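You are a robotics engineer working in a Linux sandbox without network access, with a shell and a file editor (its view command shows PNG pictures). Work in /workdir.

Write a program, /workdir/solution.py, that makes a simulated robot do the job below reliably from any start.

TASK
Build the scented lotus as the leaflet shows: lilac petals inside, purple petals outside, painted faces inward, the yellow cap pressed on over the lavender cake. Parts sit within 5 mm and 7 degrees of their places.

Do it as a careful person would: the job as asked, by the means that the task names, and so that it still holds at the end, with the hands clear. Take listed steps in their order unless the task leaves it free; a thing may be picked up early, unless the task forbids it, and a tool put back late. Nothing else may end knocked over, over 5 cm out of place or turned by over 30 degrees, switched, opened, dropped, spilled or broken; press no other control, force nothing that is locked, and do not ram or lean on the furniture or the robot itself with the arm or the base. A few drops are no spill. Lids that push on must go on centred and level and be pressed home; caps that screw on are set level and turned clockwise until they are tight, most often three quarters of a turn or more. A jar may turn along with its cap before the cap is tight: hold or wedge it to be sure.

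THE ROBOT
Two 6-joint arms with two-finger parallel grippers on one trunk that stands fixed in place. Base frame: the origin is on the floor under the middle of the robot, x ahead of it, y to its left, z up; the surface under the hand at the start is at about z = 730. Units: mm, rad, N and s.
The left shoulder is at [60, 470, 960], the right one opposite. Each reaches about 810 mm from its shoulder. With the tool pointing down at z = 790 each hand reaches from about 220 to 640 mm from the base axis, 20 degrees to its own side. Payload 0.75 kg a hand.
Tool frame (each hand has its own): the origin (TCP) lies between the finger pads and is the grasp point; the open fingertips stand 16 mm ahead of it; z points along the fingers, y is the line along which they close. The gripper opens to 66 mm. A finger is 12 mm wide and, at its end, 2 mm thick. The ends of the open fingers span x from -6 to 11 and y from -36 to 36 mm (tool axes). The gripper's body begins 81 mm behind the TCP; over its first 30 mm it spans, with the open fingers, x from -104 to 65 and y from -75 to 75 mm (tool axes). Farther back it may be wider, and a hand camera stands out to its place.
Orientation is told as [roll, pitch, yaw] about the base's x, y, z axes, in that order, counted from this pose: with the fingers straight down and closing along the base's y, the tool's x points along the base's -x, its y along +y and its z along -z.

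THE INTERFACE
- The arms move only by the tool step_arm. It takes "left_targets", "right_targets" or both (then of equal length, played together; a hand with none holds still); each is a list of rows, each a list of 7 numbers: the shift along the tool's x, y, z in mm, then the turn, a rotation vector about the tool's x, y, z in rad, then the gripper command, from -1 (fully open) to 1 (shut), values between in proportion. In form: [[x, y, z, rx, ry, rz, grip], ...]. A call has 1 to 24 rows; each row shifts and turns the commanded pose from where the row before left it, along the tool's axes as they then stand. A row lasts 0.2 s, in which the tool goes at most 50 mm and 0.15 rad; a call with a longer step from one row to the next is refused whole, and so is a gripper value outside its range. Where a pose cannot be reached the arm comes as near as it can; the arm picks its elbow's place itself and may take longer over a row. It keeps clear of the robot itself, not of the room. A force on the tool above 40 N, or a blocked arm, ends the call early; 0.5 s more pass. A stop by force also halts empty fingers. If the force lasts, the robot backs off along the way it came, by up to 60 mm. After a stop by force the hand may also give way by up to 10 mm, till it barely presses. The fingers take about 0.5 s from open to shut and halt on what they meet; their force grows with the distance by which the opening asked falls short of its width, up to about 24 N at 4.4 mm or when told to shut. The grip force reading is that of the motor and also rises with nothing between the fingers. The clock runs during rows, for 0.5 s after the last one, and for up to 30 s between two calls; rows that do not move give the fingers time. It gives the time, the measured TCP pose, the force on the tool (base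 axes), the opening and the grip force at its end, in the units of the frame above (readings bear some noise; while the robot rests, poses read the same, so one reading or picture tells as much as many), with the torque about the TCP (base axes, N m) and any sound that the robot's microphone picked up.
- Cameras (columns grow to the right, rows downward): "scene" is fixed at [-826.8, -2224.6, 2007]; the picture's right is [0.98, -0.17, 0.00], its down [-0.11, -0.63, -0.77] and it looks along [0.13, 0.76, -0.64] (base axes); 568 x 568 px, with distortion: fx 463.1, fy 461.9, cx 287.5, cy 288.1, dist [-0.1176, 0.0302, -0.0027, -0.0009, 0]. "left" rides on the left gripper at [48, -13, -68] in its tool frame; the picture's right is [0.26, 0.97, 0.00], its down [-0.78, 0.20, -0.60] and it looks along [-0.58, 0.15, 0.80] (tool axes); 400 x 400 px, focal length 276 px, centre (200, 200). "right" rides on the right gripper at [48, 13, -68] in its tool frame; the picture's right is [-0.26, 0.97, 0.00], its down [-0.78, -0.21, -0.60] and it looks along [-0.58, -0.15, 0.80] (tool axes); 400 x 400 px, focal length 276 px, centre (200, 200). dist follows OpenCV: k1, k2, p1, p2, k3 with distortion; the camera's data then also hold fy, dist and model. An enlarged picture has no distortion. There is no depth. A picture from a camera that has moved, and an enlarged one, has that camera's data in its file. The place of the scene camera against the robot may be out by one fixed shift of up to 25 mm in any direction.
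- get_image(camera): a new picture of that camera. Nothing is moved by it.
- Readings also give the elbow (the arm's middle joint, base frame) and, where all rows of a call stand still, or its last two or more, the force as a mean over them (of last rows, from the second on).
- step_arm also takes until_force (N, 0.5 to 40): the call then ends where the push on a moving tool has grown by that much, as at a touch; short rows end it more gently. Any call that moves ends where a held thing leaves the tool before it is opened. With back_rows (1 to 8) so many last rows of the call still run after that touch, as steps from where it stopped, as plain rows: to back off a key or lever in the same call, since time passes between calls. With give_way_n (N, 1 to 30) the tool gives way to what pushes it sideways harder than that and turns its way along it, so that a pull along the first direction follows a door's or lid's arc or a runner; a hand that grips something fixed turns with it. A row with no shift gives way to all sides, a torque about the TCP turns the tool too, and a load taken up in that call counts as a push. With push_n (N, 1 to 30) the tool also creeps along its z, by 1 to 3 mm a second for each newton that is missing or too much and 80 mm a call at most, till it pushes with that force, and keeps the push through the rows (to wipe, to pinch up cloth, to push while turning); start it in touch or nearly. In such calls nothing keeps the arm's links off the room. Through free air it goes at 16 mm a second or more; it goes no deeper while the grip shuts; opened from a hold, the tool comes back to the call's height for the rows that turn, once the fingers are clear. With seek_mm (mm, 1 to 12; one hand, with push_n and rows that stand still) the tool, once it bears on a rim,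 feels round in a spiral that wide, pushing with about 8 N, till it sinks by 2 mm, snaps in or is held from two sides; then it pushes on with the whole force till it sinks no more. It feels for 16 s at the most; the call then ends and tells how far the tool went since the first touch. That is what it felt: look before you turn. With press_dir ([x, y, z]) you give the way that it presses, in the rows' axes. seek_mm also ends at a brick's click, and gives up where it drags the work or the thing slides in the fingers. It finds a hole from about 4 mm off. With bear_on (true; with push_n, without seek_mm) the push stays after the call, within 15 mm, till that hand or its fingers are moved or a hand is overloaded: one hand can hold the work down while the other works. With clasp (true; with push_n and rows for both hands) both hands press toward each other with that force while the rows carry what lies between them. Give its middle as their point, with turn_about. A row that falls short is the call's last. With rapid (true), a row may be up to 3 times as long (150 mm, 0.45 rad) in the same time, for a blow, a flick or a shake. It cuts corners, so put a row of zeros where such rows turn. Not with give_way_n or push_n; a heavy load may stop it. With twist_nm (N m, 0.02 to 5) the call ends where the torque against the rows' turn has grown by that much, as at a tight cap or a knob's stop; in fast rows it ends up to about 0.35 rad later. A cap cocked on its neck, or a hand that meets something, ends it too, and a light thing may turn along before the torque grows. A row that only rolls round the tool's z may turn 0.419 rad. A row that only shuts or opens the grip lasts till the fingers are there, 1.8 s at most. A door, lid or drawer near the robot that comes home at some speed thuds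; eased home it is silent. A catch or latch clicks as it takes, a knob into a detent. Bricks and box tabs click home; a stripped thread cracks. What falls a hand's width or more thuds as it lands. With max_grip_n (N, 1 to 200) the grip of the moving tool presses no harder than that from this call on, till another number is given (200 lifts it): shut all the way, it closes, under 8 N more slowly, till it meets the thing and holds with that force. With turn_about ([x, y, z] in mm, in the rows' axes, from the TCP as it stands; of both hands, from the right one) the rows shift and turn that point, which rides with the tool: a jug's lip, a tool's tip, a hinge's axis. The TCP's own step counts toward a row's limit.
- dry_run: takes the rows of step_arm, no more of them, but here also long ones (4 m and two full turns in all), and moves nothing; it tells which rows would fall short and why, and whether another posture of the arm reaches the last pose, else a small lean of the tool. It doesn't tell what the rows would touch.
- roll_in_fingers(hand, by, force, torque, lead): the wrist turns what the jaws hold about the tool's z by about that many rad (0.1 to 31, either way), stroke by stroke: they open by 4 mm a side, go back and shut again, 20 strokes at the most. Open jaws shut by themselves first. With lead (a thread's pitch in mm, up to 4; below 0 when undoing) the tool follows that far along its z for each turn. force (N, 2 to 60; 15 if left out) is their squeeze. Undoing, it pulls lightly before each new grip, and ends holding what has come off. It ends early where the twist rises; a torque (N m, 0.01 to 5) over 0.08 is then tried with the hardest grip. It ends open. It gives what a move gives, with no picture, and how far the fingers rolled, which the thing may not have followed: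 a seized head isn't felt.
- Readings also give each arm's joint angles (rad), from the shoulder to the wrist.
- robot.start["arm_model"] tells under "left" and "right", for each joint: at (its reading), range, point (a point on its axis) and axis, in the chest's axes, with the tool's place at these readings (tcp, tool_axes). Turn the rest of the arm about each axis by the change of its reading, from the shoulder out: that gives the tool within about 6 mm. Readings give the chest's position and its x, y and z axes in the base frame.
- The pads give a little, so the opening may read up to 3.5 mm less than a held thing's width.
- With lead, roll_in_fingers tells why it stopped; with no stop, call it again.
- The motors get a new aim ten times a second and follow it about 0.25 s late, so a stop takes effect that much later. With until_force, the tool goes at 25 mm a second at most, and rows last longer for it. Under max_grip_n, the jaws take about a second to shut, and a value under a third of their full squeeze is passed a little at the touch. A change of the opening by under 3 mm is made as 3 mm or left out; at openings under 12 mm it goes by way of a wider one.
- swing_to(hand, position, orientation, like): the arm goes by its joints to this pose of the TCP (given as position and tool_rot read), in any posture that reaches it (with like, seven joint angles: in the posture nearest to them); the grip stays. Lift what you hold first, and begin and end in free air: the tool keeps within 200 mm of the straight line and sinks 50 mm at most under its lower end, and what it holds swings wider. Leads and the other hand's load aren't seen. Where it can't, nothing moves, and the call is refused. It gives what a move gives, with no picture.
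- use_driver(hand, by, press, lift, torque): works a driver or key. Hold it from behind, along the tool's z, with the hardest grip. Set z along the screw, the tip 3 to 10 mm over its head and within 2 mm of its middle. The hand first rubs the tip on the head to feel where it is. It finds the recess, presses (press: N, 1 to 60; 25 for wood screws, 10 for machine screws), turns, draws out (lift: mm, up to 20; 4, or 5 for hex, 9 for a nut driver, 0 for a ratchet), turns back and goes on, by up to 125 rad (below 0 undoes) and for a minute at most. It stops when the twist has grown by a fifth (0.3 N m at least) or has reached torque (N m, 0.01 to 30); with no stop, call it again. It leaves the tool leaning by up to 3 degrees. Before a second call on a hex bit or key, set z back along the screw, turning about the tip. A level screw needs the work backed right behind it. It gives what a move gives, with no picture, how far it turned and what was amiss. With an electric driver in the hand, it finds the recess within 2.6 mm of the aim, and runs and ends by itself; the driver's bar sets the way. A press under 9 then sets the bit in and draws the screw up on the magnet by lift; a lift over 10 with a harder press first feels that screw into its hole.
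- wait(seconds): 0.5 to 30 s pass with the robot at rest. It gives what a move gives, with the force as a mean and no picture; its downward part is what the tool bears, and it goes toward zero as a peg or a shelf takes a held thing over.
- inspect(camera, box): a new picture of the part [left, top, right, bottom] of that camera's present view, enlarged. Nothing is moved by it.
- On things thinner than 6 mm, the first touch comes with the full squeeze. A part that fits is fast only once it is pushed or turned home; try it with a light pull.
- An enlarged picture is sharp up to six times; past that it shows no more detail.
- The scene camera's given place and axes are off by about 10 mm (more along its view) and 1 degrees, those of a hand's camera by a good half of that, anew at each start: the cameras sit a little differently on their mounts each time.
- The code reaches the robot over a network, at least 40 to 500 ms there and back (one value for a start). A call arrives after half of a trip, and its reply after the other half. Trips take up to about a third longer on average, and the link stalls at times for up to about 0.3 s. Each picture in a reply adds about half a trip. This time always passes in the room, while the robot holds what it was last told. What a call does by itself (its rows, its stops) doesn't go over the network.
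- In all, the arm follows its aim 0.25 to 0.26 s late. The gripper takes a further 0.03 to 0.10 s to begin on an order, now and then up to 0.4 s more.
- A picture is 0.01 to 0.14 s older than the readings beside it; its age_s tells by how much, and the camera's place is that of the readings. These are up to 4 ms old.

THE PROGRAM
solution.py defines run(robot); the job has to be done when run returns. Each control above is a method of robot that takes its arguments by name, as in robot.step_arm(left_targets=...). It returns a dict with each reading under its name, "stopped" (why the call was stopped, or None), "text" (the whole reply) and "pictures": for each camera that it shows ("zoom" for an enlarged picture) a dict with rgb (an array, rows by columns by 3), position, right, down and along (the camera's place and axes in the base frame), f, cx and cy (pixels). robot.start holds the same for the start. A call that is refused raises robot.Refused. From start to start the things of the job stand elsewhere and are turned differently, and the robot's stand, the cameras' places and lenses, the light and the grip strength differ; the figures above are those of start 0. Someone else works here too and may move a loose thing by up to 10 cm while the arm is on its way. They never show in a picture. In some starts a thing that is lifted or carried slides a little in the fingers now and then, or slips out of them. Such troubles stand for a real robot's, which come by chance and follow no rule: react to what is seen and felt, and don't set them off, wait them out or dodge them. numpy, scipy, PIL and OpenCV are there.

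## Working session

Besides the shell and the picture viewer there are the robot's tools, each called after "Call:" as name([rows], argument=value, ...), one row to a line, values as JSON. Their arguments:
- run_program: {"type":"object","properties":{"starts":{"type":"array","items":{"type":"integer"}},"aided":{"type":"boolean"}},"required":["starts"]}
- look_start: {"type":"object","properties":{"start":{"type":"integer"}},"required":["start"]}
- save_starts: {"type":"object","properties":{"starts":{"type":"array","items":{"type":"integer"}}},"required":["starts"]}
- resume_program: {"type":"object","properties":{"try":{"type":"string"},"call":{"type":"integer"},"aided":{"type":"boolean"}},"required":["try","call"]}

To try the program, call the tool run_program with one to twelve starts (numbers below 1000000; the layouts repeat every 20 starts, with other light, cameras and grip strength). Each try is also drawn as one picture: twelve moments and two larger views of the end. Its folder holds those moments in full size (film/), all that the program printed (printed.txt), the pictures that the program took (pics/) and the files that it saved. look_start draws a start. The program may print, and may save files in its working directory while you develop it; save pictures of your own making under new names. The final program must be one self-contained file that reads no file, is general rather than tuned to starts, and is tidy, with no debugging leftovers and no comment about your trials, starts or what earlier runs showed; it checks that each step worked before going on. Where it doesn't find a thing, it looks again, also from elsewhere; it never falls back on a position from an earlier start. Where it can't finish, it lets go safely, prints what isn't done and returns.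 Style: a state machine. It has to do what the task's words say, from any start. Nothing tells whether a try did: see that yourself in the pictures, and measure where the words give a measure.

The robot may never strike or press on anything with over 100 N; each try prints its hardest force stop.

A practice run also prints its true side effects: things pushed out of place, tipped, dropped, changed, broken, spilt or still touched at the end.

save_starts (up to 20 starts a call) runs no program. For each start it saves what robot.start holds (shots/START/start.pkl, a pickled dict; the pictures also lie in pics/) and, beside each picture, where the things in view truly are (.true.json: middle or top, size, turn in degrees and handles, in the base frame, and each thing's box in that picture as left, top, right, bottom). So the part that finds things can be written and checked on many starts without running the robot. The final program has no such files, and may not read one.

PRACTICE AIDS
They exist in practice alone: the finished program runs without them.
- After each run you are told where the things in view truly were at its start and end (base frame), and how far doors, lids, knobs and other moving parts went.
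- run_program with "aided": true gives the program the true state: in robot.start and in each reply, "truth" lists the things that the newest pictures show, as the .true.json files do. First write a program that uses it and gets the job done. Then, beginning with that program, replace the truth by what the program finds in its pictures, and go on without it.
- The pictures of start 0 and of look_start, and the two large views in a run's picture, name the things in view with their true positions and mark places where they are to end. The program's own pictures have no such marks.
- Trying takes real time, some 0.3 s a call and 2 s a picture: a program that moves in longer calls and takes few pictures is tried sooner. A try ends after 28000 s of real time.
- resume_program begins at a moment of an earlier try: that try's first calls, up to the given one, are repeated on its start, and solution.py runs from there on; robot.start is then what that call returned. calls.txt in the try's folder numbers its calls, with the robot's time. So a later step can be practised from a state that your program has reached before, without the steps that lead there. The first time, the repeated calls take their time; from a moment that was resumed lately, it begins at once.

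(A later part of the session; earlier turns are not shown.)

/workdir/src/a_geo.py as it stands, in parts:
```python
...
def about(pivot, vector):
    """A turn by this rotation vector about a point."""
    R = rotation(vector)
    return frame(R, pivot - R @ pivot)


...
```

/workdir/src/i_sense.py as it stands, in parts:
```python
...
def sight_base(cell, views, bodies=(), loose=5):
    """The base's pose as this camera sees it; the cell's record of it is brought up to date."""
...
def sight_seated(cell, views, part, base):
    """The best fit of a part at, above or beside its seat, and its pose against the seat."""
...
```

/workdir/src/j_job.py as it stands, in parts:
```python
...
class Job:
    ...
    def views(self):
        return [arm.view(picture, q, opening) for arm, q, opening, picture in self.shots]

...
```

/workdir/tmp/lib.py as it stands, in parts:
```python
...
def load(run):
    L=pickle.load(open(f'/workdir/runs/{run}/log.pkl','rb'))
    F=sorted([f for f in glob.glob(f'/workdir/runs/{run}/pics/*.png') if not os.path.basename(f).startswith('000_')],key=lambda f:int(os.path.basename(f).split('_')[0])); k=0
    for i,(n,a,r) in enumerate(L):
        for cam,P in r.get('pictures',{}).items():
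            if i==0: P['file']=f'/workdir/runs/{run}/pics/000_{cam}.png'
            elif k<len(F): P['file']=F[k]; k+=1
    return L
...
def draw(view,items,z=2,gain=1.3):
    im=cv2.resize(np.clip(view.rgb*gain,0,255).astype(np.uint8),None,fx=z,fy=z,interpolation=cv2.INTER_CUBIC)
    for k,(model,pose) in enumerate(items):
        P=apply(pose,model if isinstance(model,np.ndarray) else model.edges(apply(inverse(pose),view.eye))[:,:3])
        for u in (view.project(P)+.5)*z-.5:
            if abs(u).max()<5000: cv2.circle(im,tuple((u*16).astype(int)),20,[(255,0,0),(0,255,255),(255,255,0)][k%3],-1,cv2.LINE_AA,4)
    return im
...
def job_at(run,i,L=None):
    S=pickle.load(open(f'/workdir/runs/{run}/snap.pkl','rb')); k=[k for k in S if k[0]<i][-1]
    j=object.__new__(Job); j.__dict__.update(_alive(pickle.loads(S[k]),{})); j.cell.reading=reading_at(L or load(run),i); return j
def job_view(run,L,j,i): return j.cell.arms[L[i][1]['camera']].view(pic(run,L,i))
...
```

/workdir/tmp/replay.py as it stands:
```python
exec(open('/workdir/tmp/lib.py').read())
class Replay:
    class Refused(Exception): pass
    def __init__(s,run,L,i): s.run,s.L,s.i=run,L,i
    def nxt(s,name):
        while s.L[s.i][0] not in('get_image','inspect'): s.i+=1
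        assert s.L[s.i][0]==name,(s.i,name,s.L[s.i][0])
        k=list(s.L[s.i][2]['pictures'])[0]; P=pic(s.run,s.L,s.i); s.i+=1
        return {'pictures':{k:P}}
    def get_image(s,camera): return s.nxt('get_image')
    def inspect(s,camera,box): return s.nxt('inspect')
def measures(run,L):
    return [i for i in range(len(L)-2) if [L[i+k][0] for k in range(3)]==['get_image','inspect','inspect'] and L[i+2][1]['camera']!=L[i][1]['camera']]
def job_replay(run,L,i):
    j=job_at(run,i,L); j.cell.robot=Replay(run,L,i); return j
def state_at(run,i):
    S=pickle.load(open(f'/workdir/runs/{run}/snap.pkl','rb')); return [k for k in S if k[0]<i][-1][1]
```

View /workdir/tmp/m.png

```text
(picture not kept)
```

```bash
cd /workdir && cat src/c_parts.py
```

```text
# ------------------------------------------------- shapes of hand and parts

OUT, IN, UP, UNDER = (1, 0), (-1, 0), (0, 1), (0, -1)


def box_side(out, half, z):
    """The two ends of a rectangle's side that faces the given way."""
    return [np.r_[(out + k * np.cross(Z, out))[:2] * half, z] for k in (-1, 1)]


class Fingers:
    """The fingers at a given opening, in the tool frame."""

    def __init__(self, opening):
        self.opening = opening

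    def corners(self, side, back):
        """The cross-section of one finger so far behind its tip."""
        return np.array([[x, side * (self.opening / 2 + y), 16 - back]
                         for x in (-1.52 - 0.35 * back, 8.37 + 0.19 * back) for y in (0.093 * back, 1.56 + 0.45 * back)])

    def edges(self, eye):
        rows = []
        for side in (1, -1):
            tip, root = self.corners(side, 0), self.corners(side, 34)
            rows += [segment(tip[3], root[3], 20, bright=side * Y + Z), segment(tip[0], root[0], 16, bright=-side * Y),
                     segment(tip[0], tip[2], 6, bright=Z), segment(tip[2], tip[3], 2, bright=Z, trim=0.4)]
        return np.vstack(rows)

    def boxes(self, hand):
        """Boxes that enclose fingers, rail, body, bracket, camera and wrist: low and high corners."""
        y = MOUNT[hand][1, 3]
        boxes = [([-32, -75, -102], [25, 75, -76]), ([-40, -38, -175], [35, 38, -95]),
                 ([-111, -24, -140], [-35, 24, -90]), ([30, y - 15, -100], [66, y + 15, -56]),
                 ([-35, -42, -232], [35, 42, -175])]
        for side in (1, -1):
            for near, far in ((0, 4), (4, 9), (9, 15), (15, 22), (22, 32), (32, 45), (45, 60), (60, 92)):
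                corners = np.vstack([self.corners(side, near), self.corners(side, min(far, 64))])
                bulge = 10 * X * (far > 50)
                boxes.append((np.r_[corners.min(0)[:2], 16 - far] - bulge / 2, corners.max(0) + bulge))
        return np.array(boxes, float)

    def covers(self, points, eye):
        boxes = [(low, high) for low, high in self.boxes("left") if low[0] < 0]
        return np.any([behind_box(points, eye, np.eye(4), low, high) for low, high in boxes], 0)


class Base:
    """The lotus base: origin in the middle of its underside, x towards an inner socket."""

    RADIUS, FLOOR, RING_TOP = 92.0, 24.7, 34.6
    HALF_SOCKET = np.array([5.87, 14.89])

    def __init__(self):
        self.sockets = [turn(Z, rad(36 * k)) @ (shift(76.95, 0, 46.42) @ turn(Y, rad(32)) if k % 2 else
                                                shift(41.81, 0, 49.0) @ turn(Y, rad(12))) for k in range(10)]
        bevel, mouth = (0.7, 0.7), (-0.8, 0.6)
        self.all_edges = np.vstack([moved(s, self._socket_edges(s)) for s in self.sockets] + [
            circle(25.28, self.RING_TOP, UP, OUT, bright=IN), circle(23.27, self.RING_TOP, UP, mouth, bright=OUT),
            circle(21.29, self.RING_TOP - 2.14, mouth, mouth, bright=OUT), circle(25.54, self.FLOOR, OUT, UP, CREASE, OUT),
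            circle(self.RADIUS, 4.5, OUT, OUT, count=140), circle(self.RADIUS, 19.34, OUT, bevel, count=140),
            circle(88.18, self.FLOOR, UP, bevel, count=140)])
        block = np.array([[x, y, z] for x in (-6, 6) for y in (-15, -5, 5, 15) for z in (0, -10, -20)])
        self.socket_points = [apply(s, block) for s in self.sockets]
        self.disc_points = np.vstack([circle(r, z, UP, UP, count=int(r * 0.6))[:, :3] for r, z in (
            (92, 8), (90, 22), (78, self.FLOOR), (66, self.FLOOR), (54, self.FLOOR), (24, self.RING_TOP))])

    def _socket_edges(self, socket):
        def down_to_floor(point):
            return point - Z * (apply(socket, point)[2] - self.FLOOR) / socket[2, 2]

        rows = []
        for out in (X, -X, Y, -Y):
            along, count = np.cross(Z, out), 8 if out[0] else 3
            chamfer = 0.47 * Z - 0.88 * out
            wall = box_side(out, self.HALF_SOCKET, -4)
            feet = [down_to_floor(p) for p in wall]
            rows += [segment(*box_side(out, [5.52, 14.44], 0), count, (Z, out), bright=-out, trim=1.8),
                     segment(*box_side(out, [3.79, 12.81], 0), count, (Z, chamfer), bright=out),
                     segment(*box_side(out, [2.31, 11.25], -2.05), count, (chamfer, chamfer), SUNKEN, out),
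                     segment(*feet, count, (out, socket[2, :3]), CREASE)]
            if out[0]:
                rows += [segment(wall[0], feet[0], 7, (out, -along)), segment(wall[1], feet[1], 7, (out, along))]
        return np.vstack(rows)

    def hides(self, points, eye, skip=0.3):
        half = self.HALF_SOCKET - 0.3
        return np.any([behind_box(points, eye, s, np.r_[-half, -45], np.r_[half, -0.3], skip) for s in self.sockets], 0)

    def covers(self, points, eye):
        return self.hides(points, eye, 0.0) | behind_cylinder(points, eye, 25.3, 0, self.RING_TOP)

    def edges(self, eye):
        edges = facing(self.all_edges, eye)
        return edges[~self.hides(edges[:, :3], eye, np.where(edges[:, 15] == SUNKEN, 6.0, 0.3))]


class Petal:
    """A flat petal: origin at the end of its foot, z along it, the painted face towards -x."""

    FOOT, HALF_THICK = 24.0, 2.0

    def __init__(self, name, length, half_widths):
        self.name, self.length, self.middle = name, length, length / 2 * Z
        self.heights = np.r_[0, 1.2, np.linspace(self.FOOT, length, len(half_widths))]
        self.widths = np.r_[9.8, 11, half_widths]
        self.waist = self.heights[self.widths.argmax()]
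        side = np.c_[0 * self.widths, self.widths, self.heights]
        ring = np.vstack([side, side[::-1] * [1, -1, 1], side[:1]])
        rows = []
        for a, b in zip(ring, ring[1:]):
            out, size = unit(np.cross(b - a, X)), np.linalg.norm(b - a)
            if size > 3:
                count = int(size / (1.2 if max(a[2], b[2]) <= self.FOOT else 3))
                rows += [segment(a + face, b + face, count, (unit(face), out), trim=0.3) for face in (2 * X, -2 * X)]
        rows += [segment(p - 2 * X, p + 2 * X, 6, (Y * np.sign(p[1]), -Z), trim=0.5) for p in ring[[1, -3]]]
        self.all_edges = np.vstack(rows)
        self.points = np.array([[0, k * self.half_width(z), z] for z in np.linspace(0, length, 16) for k in (-1, -0.5, 0, 0.5, 1)])

    def half_width(self, z):
        return np.interp(z, self.heights, self.widths, -9, -9)

    def hides(self, points, eye, margin=0.0):
        way = eye - points
        across = np.where(np.abs(way[:, :1]) < 1e-6, 1e-6, way[:, :1])
        limits = np.clip((np.array([-1, 1]) * (self.HALF_THICK + margin) - points[:, :1]) / across, 0, 1)
        probes = points + np.linspace(limits[:, :1], limits[:, 1:], 9) * way
        return (np.abs(probes[..., 1]) < self.half_width(probes[..., 2]) + margin).any(0) & (np.ptp(limits, axis=1) > 0)

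    def covers(self, points, eye):
        return self.hides(points, eye, 1.0)

    def edges(self, eye):
        sight = unit(eye - self.all_edges[:, :3])
        edges = self.all_edges[np.maximum((self.all_edges[:, 9:12] * sight).sum(1), (self.all_edges[:, 12:15] * sight).sum(1)) > 0.01]
        return edges[~self.hides(edges[:, :3], eye, -0.25)]


class Holder:
    """A block on the board with a slot for a petal's foot: origin on the board, the slot along y."""

    HALF, TOP = np.array([8.3, 17.9]), 20.0
    SEAT = shift(0, 0, 4)

    def __init__(self):
        rows = []
        for out in (X, -X, Y, -Y):
            along, count = np.cross(Z, out), 12 if out[0] else 9
            top, feet, mouth = (box_side(out, *level) for level in ((self.HALF, self.TOP), (self.HALF, 0), ([3.7, 13.2], self.TOP)))
            rows += [segment(*top, count, (Z, out)), segment(*feet, count, (out, Z), CREASE), segment(*mouth, count, (Z, Z), bright=out)]
            if out[0]:
                rows += [segment(top[0], feet[0], 6, (out, -along)), segment(top[1], feet[1], 6, (out, along))]
        self.all_edges = np.vstack(rows)
        self.points = np.array([[x, y, z] for x in (-8, 8) for y in (-18, -6, 6, 18) for z in (8, self.TOP)])

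    def covers(self, points, eye):
        return behind_box(points, eye, np.eye(4), np.r_[-self.HALF, 0], np.r_[self.HALF, self.TOP])

    def edges(self, eye):
        return facing(self.all_edges, eye)


class Stand:
    """A petal that leans by a given angle in its holder, in the holder's frame."""

    def __init__(self, petal, lean):
        self.petal, self.seat = petal, about(12 * Z, lean * Y) @ Holder.SEAT

    def edges(self, eye):
        back = inverse(self.seat)
        block, leaf = HOLDER.edges(eye), moved(self.seat, self.petal.edges(apply(back, eye)))
        return np.vstack([block[~self.petal.covers(apply(back, block[:, :3]), apply(back, eye))], leaf[leaf[:, 2] > Holder.TOP]])


class Round:
    """A round part: origin in the middle of its underside. The wall is given as (radius, height)."""

    def __init__(self, name, wall, rims):
        self.name, self.rims = name, np.vstack(rims)
        wall = np.array(wall, float)
        self.radius, self.length = wall.max(0)
        self.middle = self.length / 2 * Z
        normals = unit(np.gradient(wall, axis=0))[:, ::-1] * [1, -1]
        out = circle(1, 0, NONE[:2], NONE[:2], count=48)[:, :3]
        self.skin = np.concatenate([m[:, :1, None] * out + m[:, 1:, None] * Z for m in (wall, normals)], 2)
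        self.points = self.skin[np.linspace(0, len(wall) - 1, 3).astype(int), ::4, :3].reshape(-1, 3)

    def covers(self, points, eye):
        return behind_cylinder(points, eye, self.radius + 0.7, -0.7, self.length + 0.7)

    def edges(self, eye):
        front = (self.skin[..., 3:] * (eye - self.skin[..., :3])).sum(2, keepdims=True)
        field = np.concatenate([self.skin, front], 2)
        contour = []
        for a, b in ((field, np.roll(field, 1, 1)), (field[1:], field[:-1])):
            crossing = a[..., 6] * b[..., 6] < 0
            a, b = a[crossing], b[crossing]
            contour.append(a + (b - a) * a[:, 6:] / (a[:, 6:] - b[:, 6:]))
        contour = np.vstack(contour)
        tangents = unit(np.cross(contour[:, 3:6], eye - contour[:, :3]))
        return np.vstack([facing(self.rims, eye), np.c_[contour[:, :3], tangents, np.zeros((len(contour), 10))]])


def straight_wall(radius, top):
    return [(radius, z) for z in np.arange(1, top, 1.5)] + [(radius, top)]


BASE, HOLDER = Base(), Holder()
CUP = Round("scent cup", straight_wall(21, 19.5) + [(19.2, 20.5), (19.2, 23), (19.2, 25.2), (17.5, 26)], [
    circle(16.1, 24.85, (-0.6, 0.8), IN, count=60), circle(17.05, 26, UP, UP, count=60), circle(19.1, 25.4, UP, OUT, count=60),
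    circle(19.1, 20.4, OUT, OUT, bright=UP), circle(21, 19.55, OUT, OUT, bright=UP, count=60), circle(21, 1.5, OUT, UNDER, count=60)])
CAKE = Round("lavender cake", straight_wall(15, 28) + [(13.6, 30)], [
    circle(13.6, 30, UP, UP), circle(15, 28, OUT, OUT), circle(15, 1.8, OUT, OUT, count=60), circle(13.6, 0, UNDER, UNDER)])
CAP = Round("yellow cap", straight_wall(23.5, 17) + [(23.5 * np.cos(a) ** 1.1, 18 + 12 * np.sin(a) ** 1.1) for a in np.linspace(0, 1.45, 14)], [
    circle(23.5, 0.5, OUT, UNDER, count=80), circle(20.5, 0, UNDER, UNDER, bright=OUT), circle(23.5, 18, OUT, OUT, bright=UP, count=60)])
LILAC = Petal("lilac petal", 134.0, [11, 13, 15.4, 17.5, 19.6, 20.4, 20.7, 19.9, 18.2, 15.5, 11.3, 6.8, 0.8])
PURPLE = Petal("purple petal", 164.0, [11, 15.6, 20, 23, 24.8, 26.1, 26.1, 24.9, 22.4, 18.8, 14, 8.5, 0.8])
```

```bash
cd /workdir && grep -h -c "" /dev/null; for r in runs/02[0-9]_* runs/036_*; do grep -H "SETBACK" $r/trace.txt 2>/dev/null | grep -v "no arm can" | cut -c6-150; done | awk '{k=$0; sub(/\/trace.txt:[0-9]+/,"",k); if(!(k in s)){s[k]=1; print}}' | head -70
```

```text
0
021_start109/trace.txt:94 SETBACK the left arm was stopped: stopped in row 12 (left hand): the arm was blocked; the commanded pose is now the mea
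021_start109/trace.txt:109 SETBACK the left arm was stopped: stopped in row 12 (left hand): the arm was blocked; the commanded pose is now the me
021_start109/trace.txt:124 SETBACK the left arm was stopped: stopped in row 13 (left hand): the arm was blocked (forearm on something outside); t
021_start109/trace.txt:154 SETBACK the left arm was stopped: stopped in row 12 (left hand): the arm was blocked (forearm on something outside); t
021_start109/trace.txt:229 SETBACK the left arm was stopped: stopped in row 13 (left hand): the arm was blocked; the commanded pose is now the me
021_start111/trace.txt:84 SETBACK the scent cup does not sit in its place
022_start109/trace.txt:400 SETBACK the left arm was stopped: stopped in row 7 (left hand): the held thing left the tool; the commanded pose is no
022_start112/trace.txt:76 SETBACK the left arm cannot reach along its line
022_start112/trace.txt:95 SETBACK the left arm finds no free way
022_start112/trace.txt:170 SETBACK the lavender cake is not where it was
022_start14/trace.txt:65 SETBACK the left arm was stopped: stopped in row 12 (left hand): the held thing left the tool; the commanded pose is now
022_start14/trace.txt:253 SETBACK the lilac petal is not between the fingers
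023_start121/trace.txt:65 SETBACK the left arm was stopped: stopped in row 5 (left hand): the held thing left the tool; the commanded pose is now
023_start123/trace.txt:58 SETBACK the scent cup is not where it was
023_start123/trace.txt:253 SETBACK the lilac petal is not in its socket
023_start123/trace.txt:317 SETBACK the lilac petal is not where it was
023_start123/trace.txt:438 SETBACK the lilac petal is not between the fingers
023_start127/trace.txt:69 SETBACK the scent cup does not show in the hand
023_start130/trace.txt:99 SETBACK the lavender cake is not between the fingers
023_start130/trace.txt:106 SETBACK the lavender cake is not where it was
023_start130/trace.txt:689 SETBACK the purple petal does not sit home
023_start134/trace.txt:138 SETBACK step_arm was refused: row 8 steps farther than a row can; nothing moved
023_start134/trace.txt:171 SETBACK step_arm was refused: row 5 steps farther than a row can; nothing moved
023_start134/trace.txt:517 SETBACK the purple petal does not sit home
024_start123/trace.txt:446 SETBACK the lilac petal is not in its socket
024_start126/trace.txt:211 SETBACK the lilac petal does not sit home
025_start126/trace.txt:76 SETBACK the left arm cannot reach along its line
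025_start131/trace.txt:136 SETBACK the left arm was stopped: stopped in row 4 (left hand): the held thing left the tool; the commanded pose is no
025_start133/trace.txt:133 SETBACK the yellow cap is not where it was
026_start146/trace.txt:80 SETBACK the left arm cannot reach along its line
026_start148/trace.txt:151 SETBACK the lavender cake is not between the fingers
026_start154/trace.txt:82 SETBACK the left arm cannot reach along its line
029_start159/trace.txt:91 SETBACK the lavender cake is not where it was
029_start162/trace.txt:6 SETBACK the left arm was stopped: stopped in row 7 (left hand): the force on the tool passed its limit at 56 N (the read
029_start162/trace.txt:11 SETBACK the left arm was stopped: stopped in row 5 (left hand): the force on the tool passed its limit at 45 N (the rea
029_start162/trace.txt:650 SETBACK the purple petal does not sit home
029_start174/trace.txt:62 SETBACK the scent cup is not where it was
036_start131/trace.txt:276 SETBACK the lilac petal does not sit home
036_start162/trace.txt:528 SETBACK the purple petal does not sit home
036_start184/trace.txt:69 SETBACK the scent cup does not show in the hand
036_start187/trace.txt:62 SETBACK the scent cup is not where it was
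```

```bash
cd /workdir && grep -n -B7 -A3 "SETBACK" runs/036_start162/trace.txt | cut -c1-170 | head -120; grep -B9 -A3 "SETBACK" runs/036_start131/trace.txt | cut -c1-170
```

```text
432-516 == check purple petal t=1001
433-524 base 0.68 558 [-0.9  0.3  0.5  0.1  0.2 -0.2]
434-524 seated purple petal 0.62 314 [-0.2 -0.1  7.   3.8  0.8  1.3]
435-524 == choose purple petal t=1019
436-524 == check purple petal t=1019
437-528 base 0.67 541 [-0.2  0.5  0.7  0.1  0.1  0. ]
438-528 seated purple petal 0.62 314 [-0.2  0.   7.2  3.9  0.7  1.3]
439:528 SETBACK the purple petal does not sit home
440-528 == recover purple petal t=1022
441-529 == choose purple petal t=1024
442-529 == plan purple petal t=1024
--
524-615 == check purple petal t=1194
525-623 base 0.66 570 [-1.2  0.2  0.9  0.2  0.1 -0.1]
526-623 seated purple petal 0.62 310 [-0.  -0.2  6.7  3.6  0.8  1.5]
527-623 == choose purple petal t=1212
528-623 == check purple petal t=1212
529-627 base 0.67 530 [-0.4  0.1  0.5  0.1  0.1  0. ]
530-627 seated purple petal 0.62 310 [-0.  -0.2  6.7  3.6  0.9  1.4]
531:627 SETBACK the purple petal does not sit home
532-627 == recover purple petal t=1216
533-628 == choose purple petal t=1217
534-628 == plan purple petal t=1217
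--
566-656 == check purple petal t=1267
567-665 base 0.67 541 [-0.4  0.5  0.1  0.1  0.2 -0.2]
568-665 seated purple petal 0.61 310 [-0.1 -0.   6.6  3.6  0.9  1.4]
569-665 == choose purple petal t=1289
570-665 == check purple petal t=1289
571-669 base 0.67 543 [ 0.  -0.4  0.7  0.1  0.2 -0.1]
572-669 seated purple petal 0.62 310 [-0.2 -0.2  6.6  3.6  0.9  1.4]
573:669 SETBACK the purple petal does not sit home
574-669 == recover purple petal t=1292
575-670 == choose purple petal t=1294
576-670 == plan purple petal t=1294
--
608-698 == check purple petal t=1344
609-707 base 0.67 566 [-0.9 -0.1  0.1 -0.   0.2 -0.3]
610-707 seated purple petal 0.61 308 [ 0.1 -0.3  5.6  3.   1.3  1.7]
611-707 == choose purple petal t=1365
612-707 == check purple petal t=1365
613-711 base 0.68 535 [ 0.3  0.5  1.7  0.1 -0.  -0. ]
614-711 seated purple petal 0.60 302 [ 0.2 -0.2  5.   2.6  1.6  1.8]
615:711 SETBACK the purple petal does not sit home
616-711 == recover purple petal t=1368
617-712 == choose purple petal t=1370
618-712 == plan purple petal t=1370
--
694-795 == check purple petal t=1536
695-803 base 0.66 574 [-1.1  0.5  1.   0.1  0.1 -0.2]
696-803 seated purple petal 0.62 308 [-0.1 -0.2  6.1  2.9  1.4  1.6]
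697-803 == choose purple petal t=1554
698-803 == check purple petal t=1554
699-807 base 0.67 541 [-1.   0.4  0.4  0.1  0.2  0.1]
700-807 seated purple petal 0.62 314 [-0.1  0.   7.2  3.9  0.8  1.3]
701:807 SETBACK the purple petal does not sit home
702-807 == recover purple petal t=1557
703-808 == choose purple petal t=1559
704-808 == plan purple petal t=1559
--
822-936 == check purple petal t=1788
823-945 base 0.63 467 [-1.6  0.1  0.9  0.1  0.4 -0.2]
824-945 seated purple petal 0.62 308 [-0.1 -0.1  6.3  3.7  0.9  1.4]
825-945 == choose purple petal t=1809
826-945 == check purple petal t=1809
827-949 base 0.65 443 [0.7 0.5 1.4 0.2 0.1 0.1]
828-949 seated purple petal 0.60 314 [-0.1 -0.1  6.9  3.7  0.8  1.4]
829:949 SETBACK the purple petal does not sit home
830-949 == recover purple petal t=1812
831-950 == choose purple petal t=1814
832-950 == plan purple petal t=1814
262 == release lilac petal t=518
265 == choose lilac petal t=524
265 == check lilac petal t=524
272 base 0.72 1265 [-2.1  0.7 -0.5  0.   0.1 -0.1]
272 seated lilac petal 0.78 242 [ 0.7 -0.7  4.3  0.2  4.7 -0.3]
272 == choose lilac petal t=540
272 == check lilac petal t=540
276 base 0.72 1260 [-0.1  0.4 -1.2  0.1  0.1  0.1]
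276 seated lilac petal 0.79 242 [ 0.6 -0.7  3.7  0.3  4.4 -0.1]
276 SETBACK the lilac petal does not sit home
276 == recover lilac petal t=543
277 == choose lilac petal t=545
277 == plan lilac petal t=545
```

```bash
cd /workdir && for x in "022_start109 400" "022_start14 65" "023_start121 65" "025_start131 136" "023_start127 69"; do set -- $x; echo "--- $1"; grep -B6 -A6 "^$2 SETBACK" runs/$1/trace.txt | cut -c1-150; done; cat > tmp/v1.py <<'EOF'
exec(open('/workdir/tmp/replay.py').read())
run='036_start162'; L=load(run)
ims=[]
for i in (524,528):
    j=job_at(run,i,L); c=j.cell; views=[job_view(run,L,j,i-1),job_view(run,L,j,i)]
    VERB=True
    base=sight_base(c,views); fit,err=sight_seated(c,views,j.part,base)
    ims.append(draw(views[1],[(j.part.model,fit.pose),(j.part.model,base@j.part.seat@about(10*Z,0.055*Y))]))
    ims.append(draw(views[1],[]))
cv2.imwrite('tmp/m.png',np.hstack(ims[:2])[...,::-1])
EOF
python3 tmp/v1.py
```

```text
--- 022_start109
385 == plan lavender cake t=949
385 grasp left [-1.  0. -0.] 180.01 180.01 0.73 48 [569.4 228.8 756. ]
385 == approach lavender cake t=949
391 loose 0.75 274 [ 1.1  0.1  1.7 -0.   1.1 -0.1] [552.  226.5 758.2]
391 == take lavender cake t=970
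398 grip 28.80 2.80
400 SETBACK the left arm was stopped: stopped in row 7 (left hand): the held thing left the tool; the commanded pose is now the measured one
400 == recover lavender cake t=991
403 == choose lavender cake t=998
403 == look_near lavender cake t=998
413 found lavender cake (0.83 [552.3 221.4 756.1])
413 parts (lav [552. 221. 741.] 0) (yel [ 445. -131.  741.] 0) (lil [354. 254. 743.] 1) (lil [414. 291. 743.] -3) (lil [473. 329. 743.] -1) (lil [596.
413 == choose lavender cake t=1022
--- 022_start14
55 grasp left [ 0.5  0.  -0.9] 100.01 290.02 2.61 60 [561.5  33.3 763.7]
55 == approach scent cup t=105
60 loose 0.80 498 [-1.   0.5 -0.4  0.6  0.2 -0. ] [521.4 264.  750.7]
60 == take scent cup t=115
62 grip 39.80 13.90
63 == carry scent cup t=123
65 SETBACK the left arm was stopped: stopped in row 12 (left hand): the held thing left the tool; the commanded pose is now the measured one
65 == recover scent cup t=128
67 == choose scent cup t=131
67 == look_near scent cup t=131
76 found scent cup (0.83 [535.5 195.1 762.3])
76 parts (sce [535. 195. 749.] 0) (lav [719. 372. 740.] 0) (yel [ 585. -134.  740.] 0) (lil [645. 408. 742.] 2) (lil [401. 260. 743.] 1) (lil [521. 33
76 == choose scent cup t=151
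--- 023_start121
56 == plan scent cup t=102
56 grasp left [-0.2  0.  -1. ] 2.16 60 [464.3  33.7 764.7]
56 == approach scent cup t=102
61 loose 0.82 636 [-0.1 -0.  -0.5  0.2  0.  -0. ] [312.5 342.1 752.4]
61 == take scent cup t=114
63 grip 40.20 14.60
65 SETBACK the left arm was stopped: stopped in row 5 (left hand): the held thing left the tool; the commanded pose is now the measured one
65 == recover scent cup t=123
68 == choose scent cup t=128
68 == look_near scent cup t=128
77 found scent cup (0.83 [318.  339.2 761.3])
77 parts (sce [318. 339. 748.] 0) (lav [348. 221. 741.] 0) (yel [ 464. -128.  741.] 0) (lil [365. 295. 743.] -1) (lil [424. 333. 744.] -1) (lil [305. 
77 == choose scent cup t=147
--- 025_start131
129 lower 24.50 0.00 [-0.1  1.4 23. ] [ 4.1 12.8  1.8] 29.60 None
130 mouth [-0.3  0.2 23. ]
131 lower 12.00 0.00 [-0.2  1.2  9.1] [-1.1 -3.5  2. ] 29.60 None
131 == press lavender cake t=234
132 lower -0.50 0 [-1.1 -1.4  1.6] [ 4.4 11.7  3.2] 29.60 None
132 == release lavender cake t=236
136 SETBACK the left arm was stopped: stopped in row 4 (left hand): the held thing left the tool; the commanded pose is now the measured one
136 == recover lavender cake t=241
139 == choose lavender cake t=246
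139 == check lavender cake t=246
145 base 0.71 1127 [-1.7  2.8 -0.6 -0.   0.   0. ]
145 seated lavender cake 0.76 198 [-0.4  1.   3.2  0.5 -0.4 -0. ]
145 == choose lavender cake t=256
--- 023_start127
56 == approach scent cup t=98
61 loose 0.80 706 [-0.4 -0.1 -0.2  0.2 -0.1 -0. ] [326.5 435.  750.8]
61 == take scent cup t=108
64 grip 40.10 12.90
65 == carry scent cup t=118
67 == align scent cup t=125
69 SETBACK the scent cup does not show in the hand
69 == recover scent cup t=125
72 == choose scent cup t=130
72 == look_near scent cup t=130
81 found scent cup (0.83 [464.   82.5 780.4]) (0.34 [648.9 163.5 781.9]) (0.33 [642.4 225.  781.9]) (0.25 [647.3  92.6 752.4])
81 parts (sce [464.  82. 767.] 0) (lav [589. 227. 740.] 0) (yel [ 547. -198.  740.] 0) (lil [547. 457. 744.] 1) (lil [424. 380. 743.] 0) (lil [365. 34
81 == choose scent cup t=146
base 0.68 558 [-0.85  0.29  0.45  0.11  0.16 -0.24]
seated purple petal 0.62 314 [-0.18 -0.09  6.99  3.76  0.78  1.29]
base 0.67 541 [-0.15  0.53  0.71  0.08  0.12  0.02]
seated purple petal 0.62 314 [-0.16  0.03  7.21  3.93  0.74  1.3 ]
```

View /workdir/tmp/m.png

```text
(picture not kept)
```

```bash
cd /workdir && cat src/b_vis.py
```

```text
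# ------------------------------------------------------------------ vision

class View:
    """A picture with the estimated pose of its camera and a mask of the hand's own fingers."""

    def __init__(self, picture, pose, tone=None):
        self.rgb = picture["rgb"].astype(np.float32)
        self.pose, self.tone = pose, tone
        self.f = picture["f"]
        self.centre = np.array([picture["cx"], picture["cy"]]) - 0.5
        r, g, b = np.moveaxis(self.rgb, 2, 0)
        channels = np.dstack([0.3 * r + 0.5 * g + 0.2 * b, 0.7 * (g - 0.5 * (r + b)), 0.4 * (r - b)])
        self.channels = cv2.GaussianBlur(channels, (0, 0), 0.8)
        self.free = np.ones(r.shape, np.uint8)

    @property
    def eye(self):
        return self.pose[:3, 3]

    def project(self, points):
        local = (points - self.eye) @ self.pose[:3, :3]
        return local[..., :2] / np.maximum(local[..., 2:], 1.0) * self.f + self.centre

    def rays(self, pixels):
        flat = (pixels - self.centre) / self.f
        return unit(np.concatenate([flat, np.ones_like(flat[..., :1])], -1) @ self.pose[:3, :3].T)

    def hit_level(self, pixels, height):
        rays = self.rays(pixels)
        return self.eye + rays * (height - self.eye[2]) / np.minimum(rays[..., 2:], -1e-3)

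    def cover(self, corners, margin=3):
        """Marks the convex body with these corners as hiding what lies behind it."""
        hull = cv2.convexHull(np.clip(self.project(corners), -2e4, 2e4).astype(np.int32))
        cv2.fillConvexPoly(self.free, hull, 0)
        cv2.polylines(self.free, [hull], True, 0, 2 * margin)

    def shows(self, points):
        return sample(self.free.astype(np.float32), self.project(points), cv2.BORDER_CONSTANT) > 0.99


def sample(image, pixels, border=cv2.BORDER_REPLICATE):
    flat = np.clip(pixels, -1e4, 1e4).astype(np.float32).reshape(-1, 2)
    count = len(flat)
    grid = np.resize(flat, (count // 1024 + 1, 1024, 2))
    values = cv2.remap(image, grid, None, cv2.INTER_LINEAR, borderMode=border)
    return values.reshape(-1, *image.shape[2:])[:count].reshape(pixels.shape[:-1] + image.shape[2:])


# A model's edges are rows of: point, tangent, the direction of the brighter side (or zeros),
# the normals of the two faces that meet there, and the kind of edge.
RIDGE, CREASE, SUNKEN = 0, 1, 2
NONE = np.zeros(3)


def segment(a, b, count, normals=(NONE, NONE), kind=RIDGE, bright=NONE, trim=0.8):
    length = np.linalg.norm(b - a)
    along = (b - a) / length
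    points = a + np.outer(trim + (np.arange(count) + 0.5) / count * (length - 2 * trim), along)
    return np.hstack([points, np.tile(np.r_[along, bright, normals[0], normals[1], kind], (count, 1))])


def circle(radius, height, first, second, kind=RIDGE, bright=(0, 0), count=48):
    """An edge round the z axis; its normals are given as (outward, upward)."""
    out = np.array([direction(a) for a in (np.arange(count) + 0.5) * 2 * np.pi / count])
    parts = [r * out + z * Z for r, z in ((radius, height), bright, first, second)]
    return np.hstack([parts[0], np.cross(Z, out), *parts[1:], np.full((count, 1), kind)])


def moved(T, edges):
    vectors = (edges[:, :15].reshape(-1, 5, 3) @ T[:3, :3].T).reshape(-1, 15)
    vectors[:, :3] += T[:3, 3]
    return np.hstack([vectors, edges[:, 15:]])


def facing(edges, eye):
    sight = unit(eye - edges[:, :3])
    first, second = (edges[:, 9:12] * sight).sum(1), (edges[:, 12:15] * sight).sum(1)
    return edges[np.where(edges[:, 15] == CREASE, np.minimum(first, second), np.maximum(first, second)) > 0.06]


def behind_box(points, eye, pose, low, high, skip=0.3):
    """Which points the box hides from the eye."""
    back = inverse(pose)
    start = apply(back, points)
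    way = apply(back, eye) - start
    length = np.linalg.norm(way, axis=1)
    way = way / length[:, None] + 1e-9
    a, b = (low - start) / way, (high - start) / way
    enter, leave = np.minimum(a, b).max(1), np.maximum(a, b).min(1)
    return (enter < leave) & (leave > skip) & (enter < length)


def behind_cylinder(points, eye, radius, low, high):
    """Which points a cylinder round the z axis hides from the eye."""
    way = eye - points
    limits = np.clip((np.array([low, high]) - points[:, 2:]) / (way[:, 2:] + 1e-9), 0, 1)
    nearest = np.clip(-(points * way)[:, :2].sum(1) / ((way[:, :2] ** 2).sum(1) + 1e-9), limits.min(1), limits.max(1))
    return (np.linalg.norm((points + nearest[:, None] * way)[:, :2], axis=1) < radius) & (np.ptp(limits, axis=1) > 0)


def image_normals(view, edges):
    """Pixels of the edge points, their tangents and normals, and which way along the normal is brighter."""
    pixels = view.project(edges[:, :3])
    tangents = (view.project(edges[:, :3] + 0.3 * edges[:, 3:6]) - pixels) / 0.3
    normals = unit(tangents)[:, ::-1] * [-1, 1]
    side = ((view.project(edges[:, :3] + 0.3 * edges[:, 6:9]) - pixels) * normals).sum(1)
    return pixels, tangents, normals, np.sign(side.round(6))


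def search_edges(view, edges, reach):
    """For each edge point the five strongest steps in the picture along its normal: offsets and strengths."""
    pixels, tangents, normals, side = image_normals(view, edges)
    stride = unit(tangents) * np.clip(0.5 * np.linalg.norm(tangents, axis=1, keepdims=True), 0.7, 3)
    across = np.arange(-reach - 2, reach + 3)[None, :, None] * normals[:, None]
    profile = sum(sample(view.channels, (pixels + k * stride)[:, None] + across) for k in (-1.5, -0.5, 0.5, 1.5)) / 4
    slope = (profile[:, 2:] - profile[:, :-2]) / 2
    strength = np.linalg.norm(slope, axis=2) * np.where(side[:, None] * slope[..., 0] < 0, 0.4, 1)
    before, here, after = strength[:, :-2], strength[:, 1:-1], strength[:, 2:]
    peak = (here > before) & (here >= after)
    offsets = np.arange(-reach, reach + 1) + peak * 0.5 * (before - after) / np.minimum(before - 2 * here + after, -1e-6)
    best = np.argsort(-here * peak, 1)[:, :5]
    return normals, np.take_along_axis(offsets, best, 1), np.take_along_axis(here * peak, best, 1)


class Fit:
    """The pose at which a model's edges lie on those of the pictures, coarse to fine.

    'info' is the inverse covariance that the pictures give, 'match' the share of edge points found."""

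    def __init__(self, views, model, guess, spread, scales, hidden=None, contrast=2.0):
        self.pose, self.info, self.match, self.count = guess, np.zeros((6, 6)), 0.0, 0
        prior = np.linalg.inv(spread) if np.ndim(spread) == 2 else np.diag(np.asarray(spread, float) ** -2)
        for scale in scales:
            groups = [self._gather(view, model, scale, hidden) for view in views]
            groups = [g for g in groups if g]
            if not groups:
                self.match = 0.0
                return
            step, pull = np.zeros(6), prior @ gap(self.pose, guess)
            for _ in range(5):
                self.info, push, found = np.zeros((6, 6)), pull.copy(), []
                for rows, offsets, strengths, sigma in groups:
                    trust = strengths ** 2 / (strengths ** 2 + contrast ** 2)
                    votes = trust * np.exp(-0.5 * ((offsets - (rows @ step)[:, None]) / sigma) ** 2)
                    total = votes.sum(1)
                    weight = total / (total + 0.15) * np.sqrt(trust.max(1))
                    self.info += rows.T @ (rows * weight[:, None]) / (4 * sigma ** 2)
                    push += rows.T @ (weight * (votes * offsets).sum(1) / (total + 1e-12)) / (4 * sigma ** 2)
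                    found.append(weight)
                step = np.linalg.solve(self.info + prior, push)
            self.pose = nudge(self.pose, step)
            self.match, self.count = np.concatenate(found).mean(), sum(map(len, found))

    def _gather(self, view, model, scale, hidden):
        edges = moved(self.pose, model.edges(apply(inverse(self.pose), view.eye)))
        usable = view.shows(edges[:, :3]) & (np.linalg.norm(np.cross(edges[:, 3:6], unit(edges[:, :3] - view.eye)), axis=1) > 0.15)
        if hidden:
            usable &= ~hidden(edges[:, :3], view.eye)
        edges = edges[usable]
        if len(edges) < 8:
            return None
        local = apply(inverse(view.pose), edges[:, :3])
        sigma = max(scale * view.f / np.median(local[:, 2]), 0.7)
        normals, offsets, strengths = search_edges(view, edges, int(2.5 * sigma + 2))
        slide = np.c_[normals, -(normals * local[:, :2]).sum(1) / local[:, 2]] * view.f / local[:, 2:] @ view.pose[:3, :3].T
        return np.c_[slide, np.cross(edges[:, :3] - self.pose[:3, 3], slide)], offsets, strengths, sigma
```

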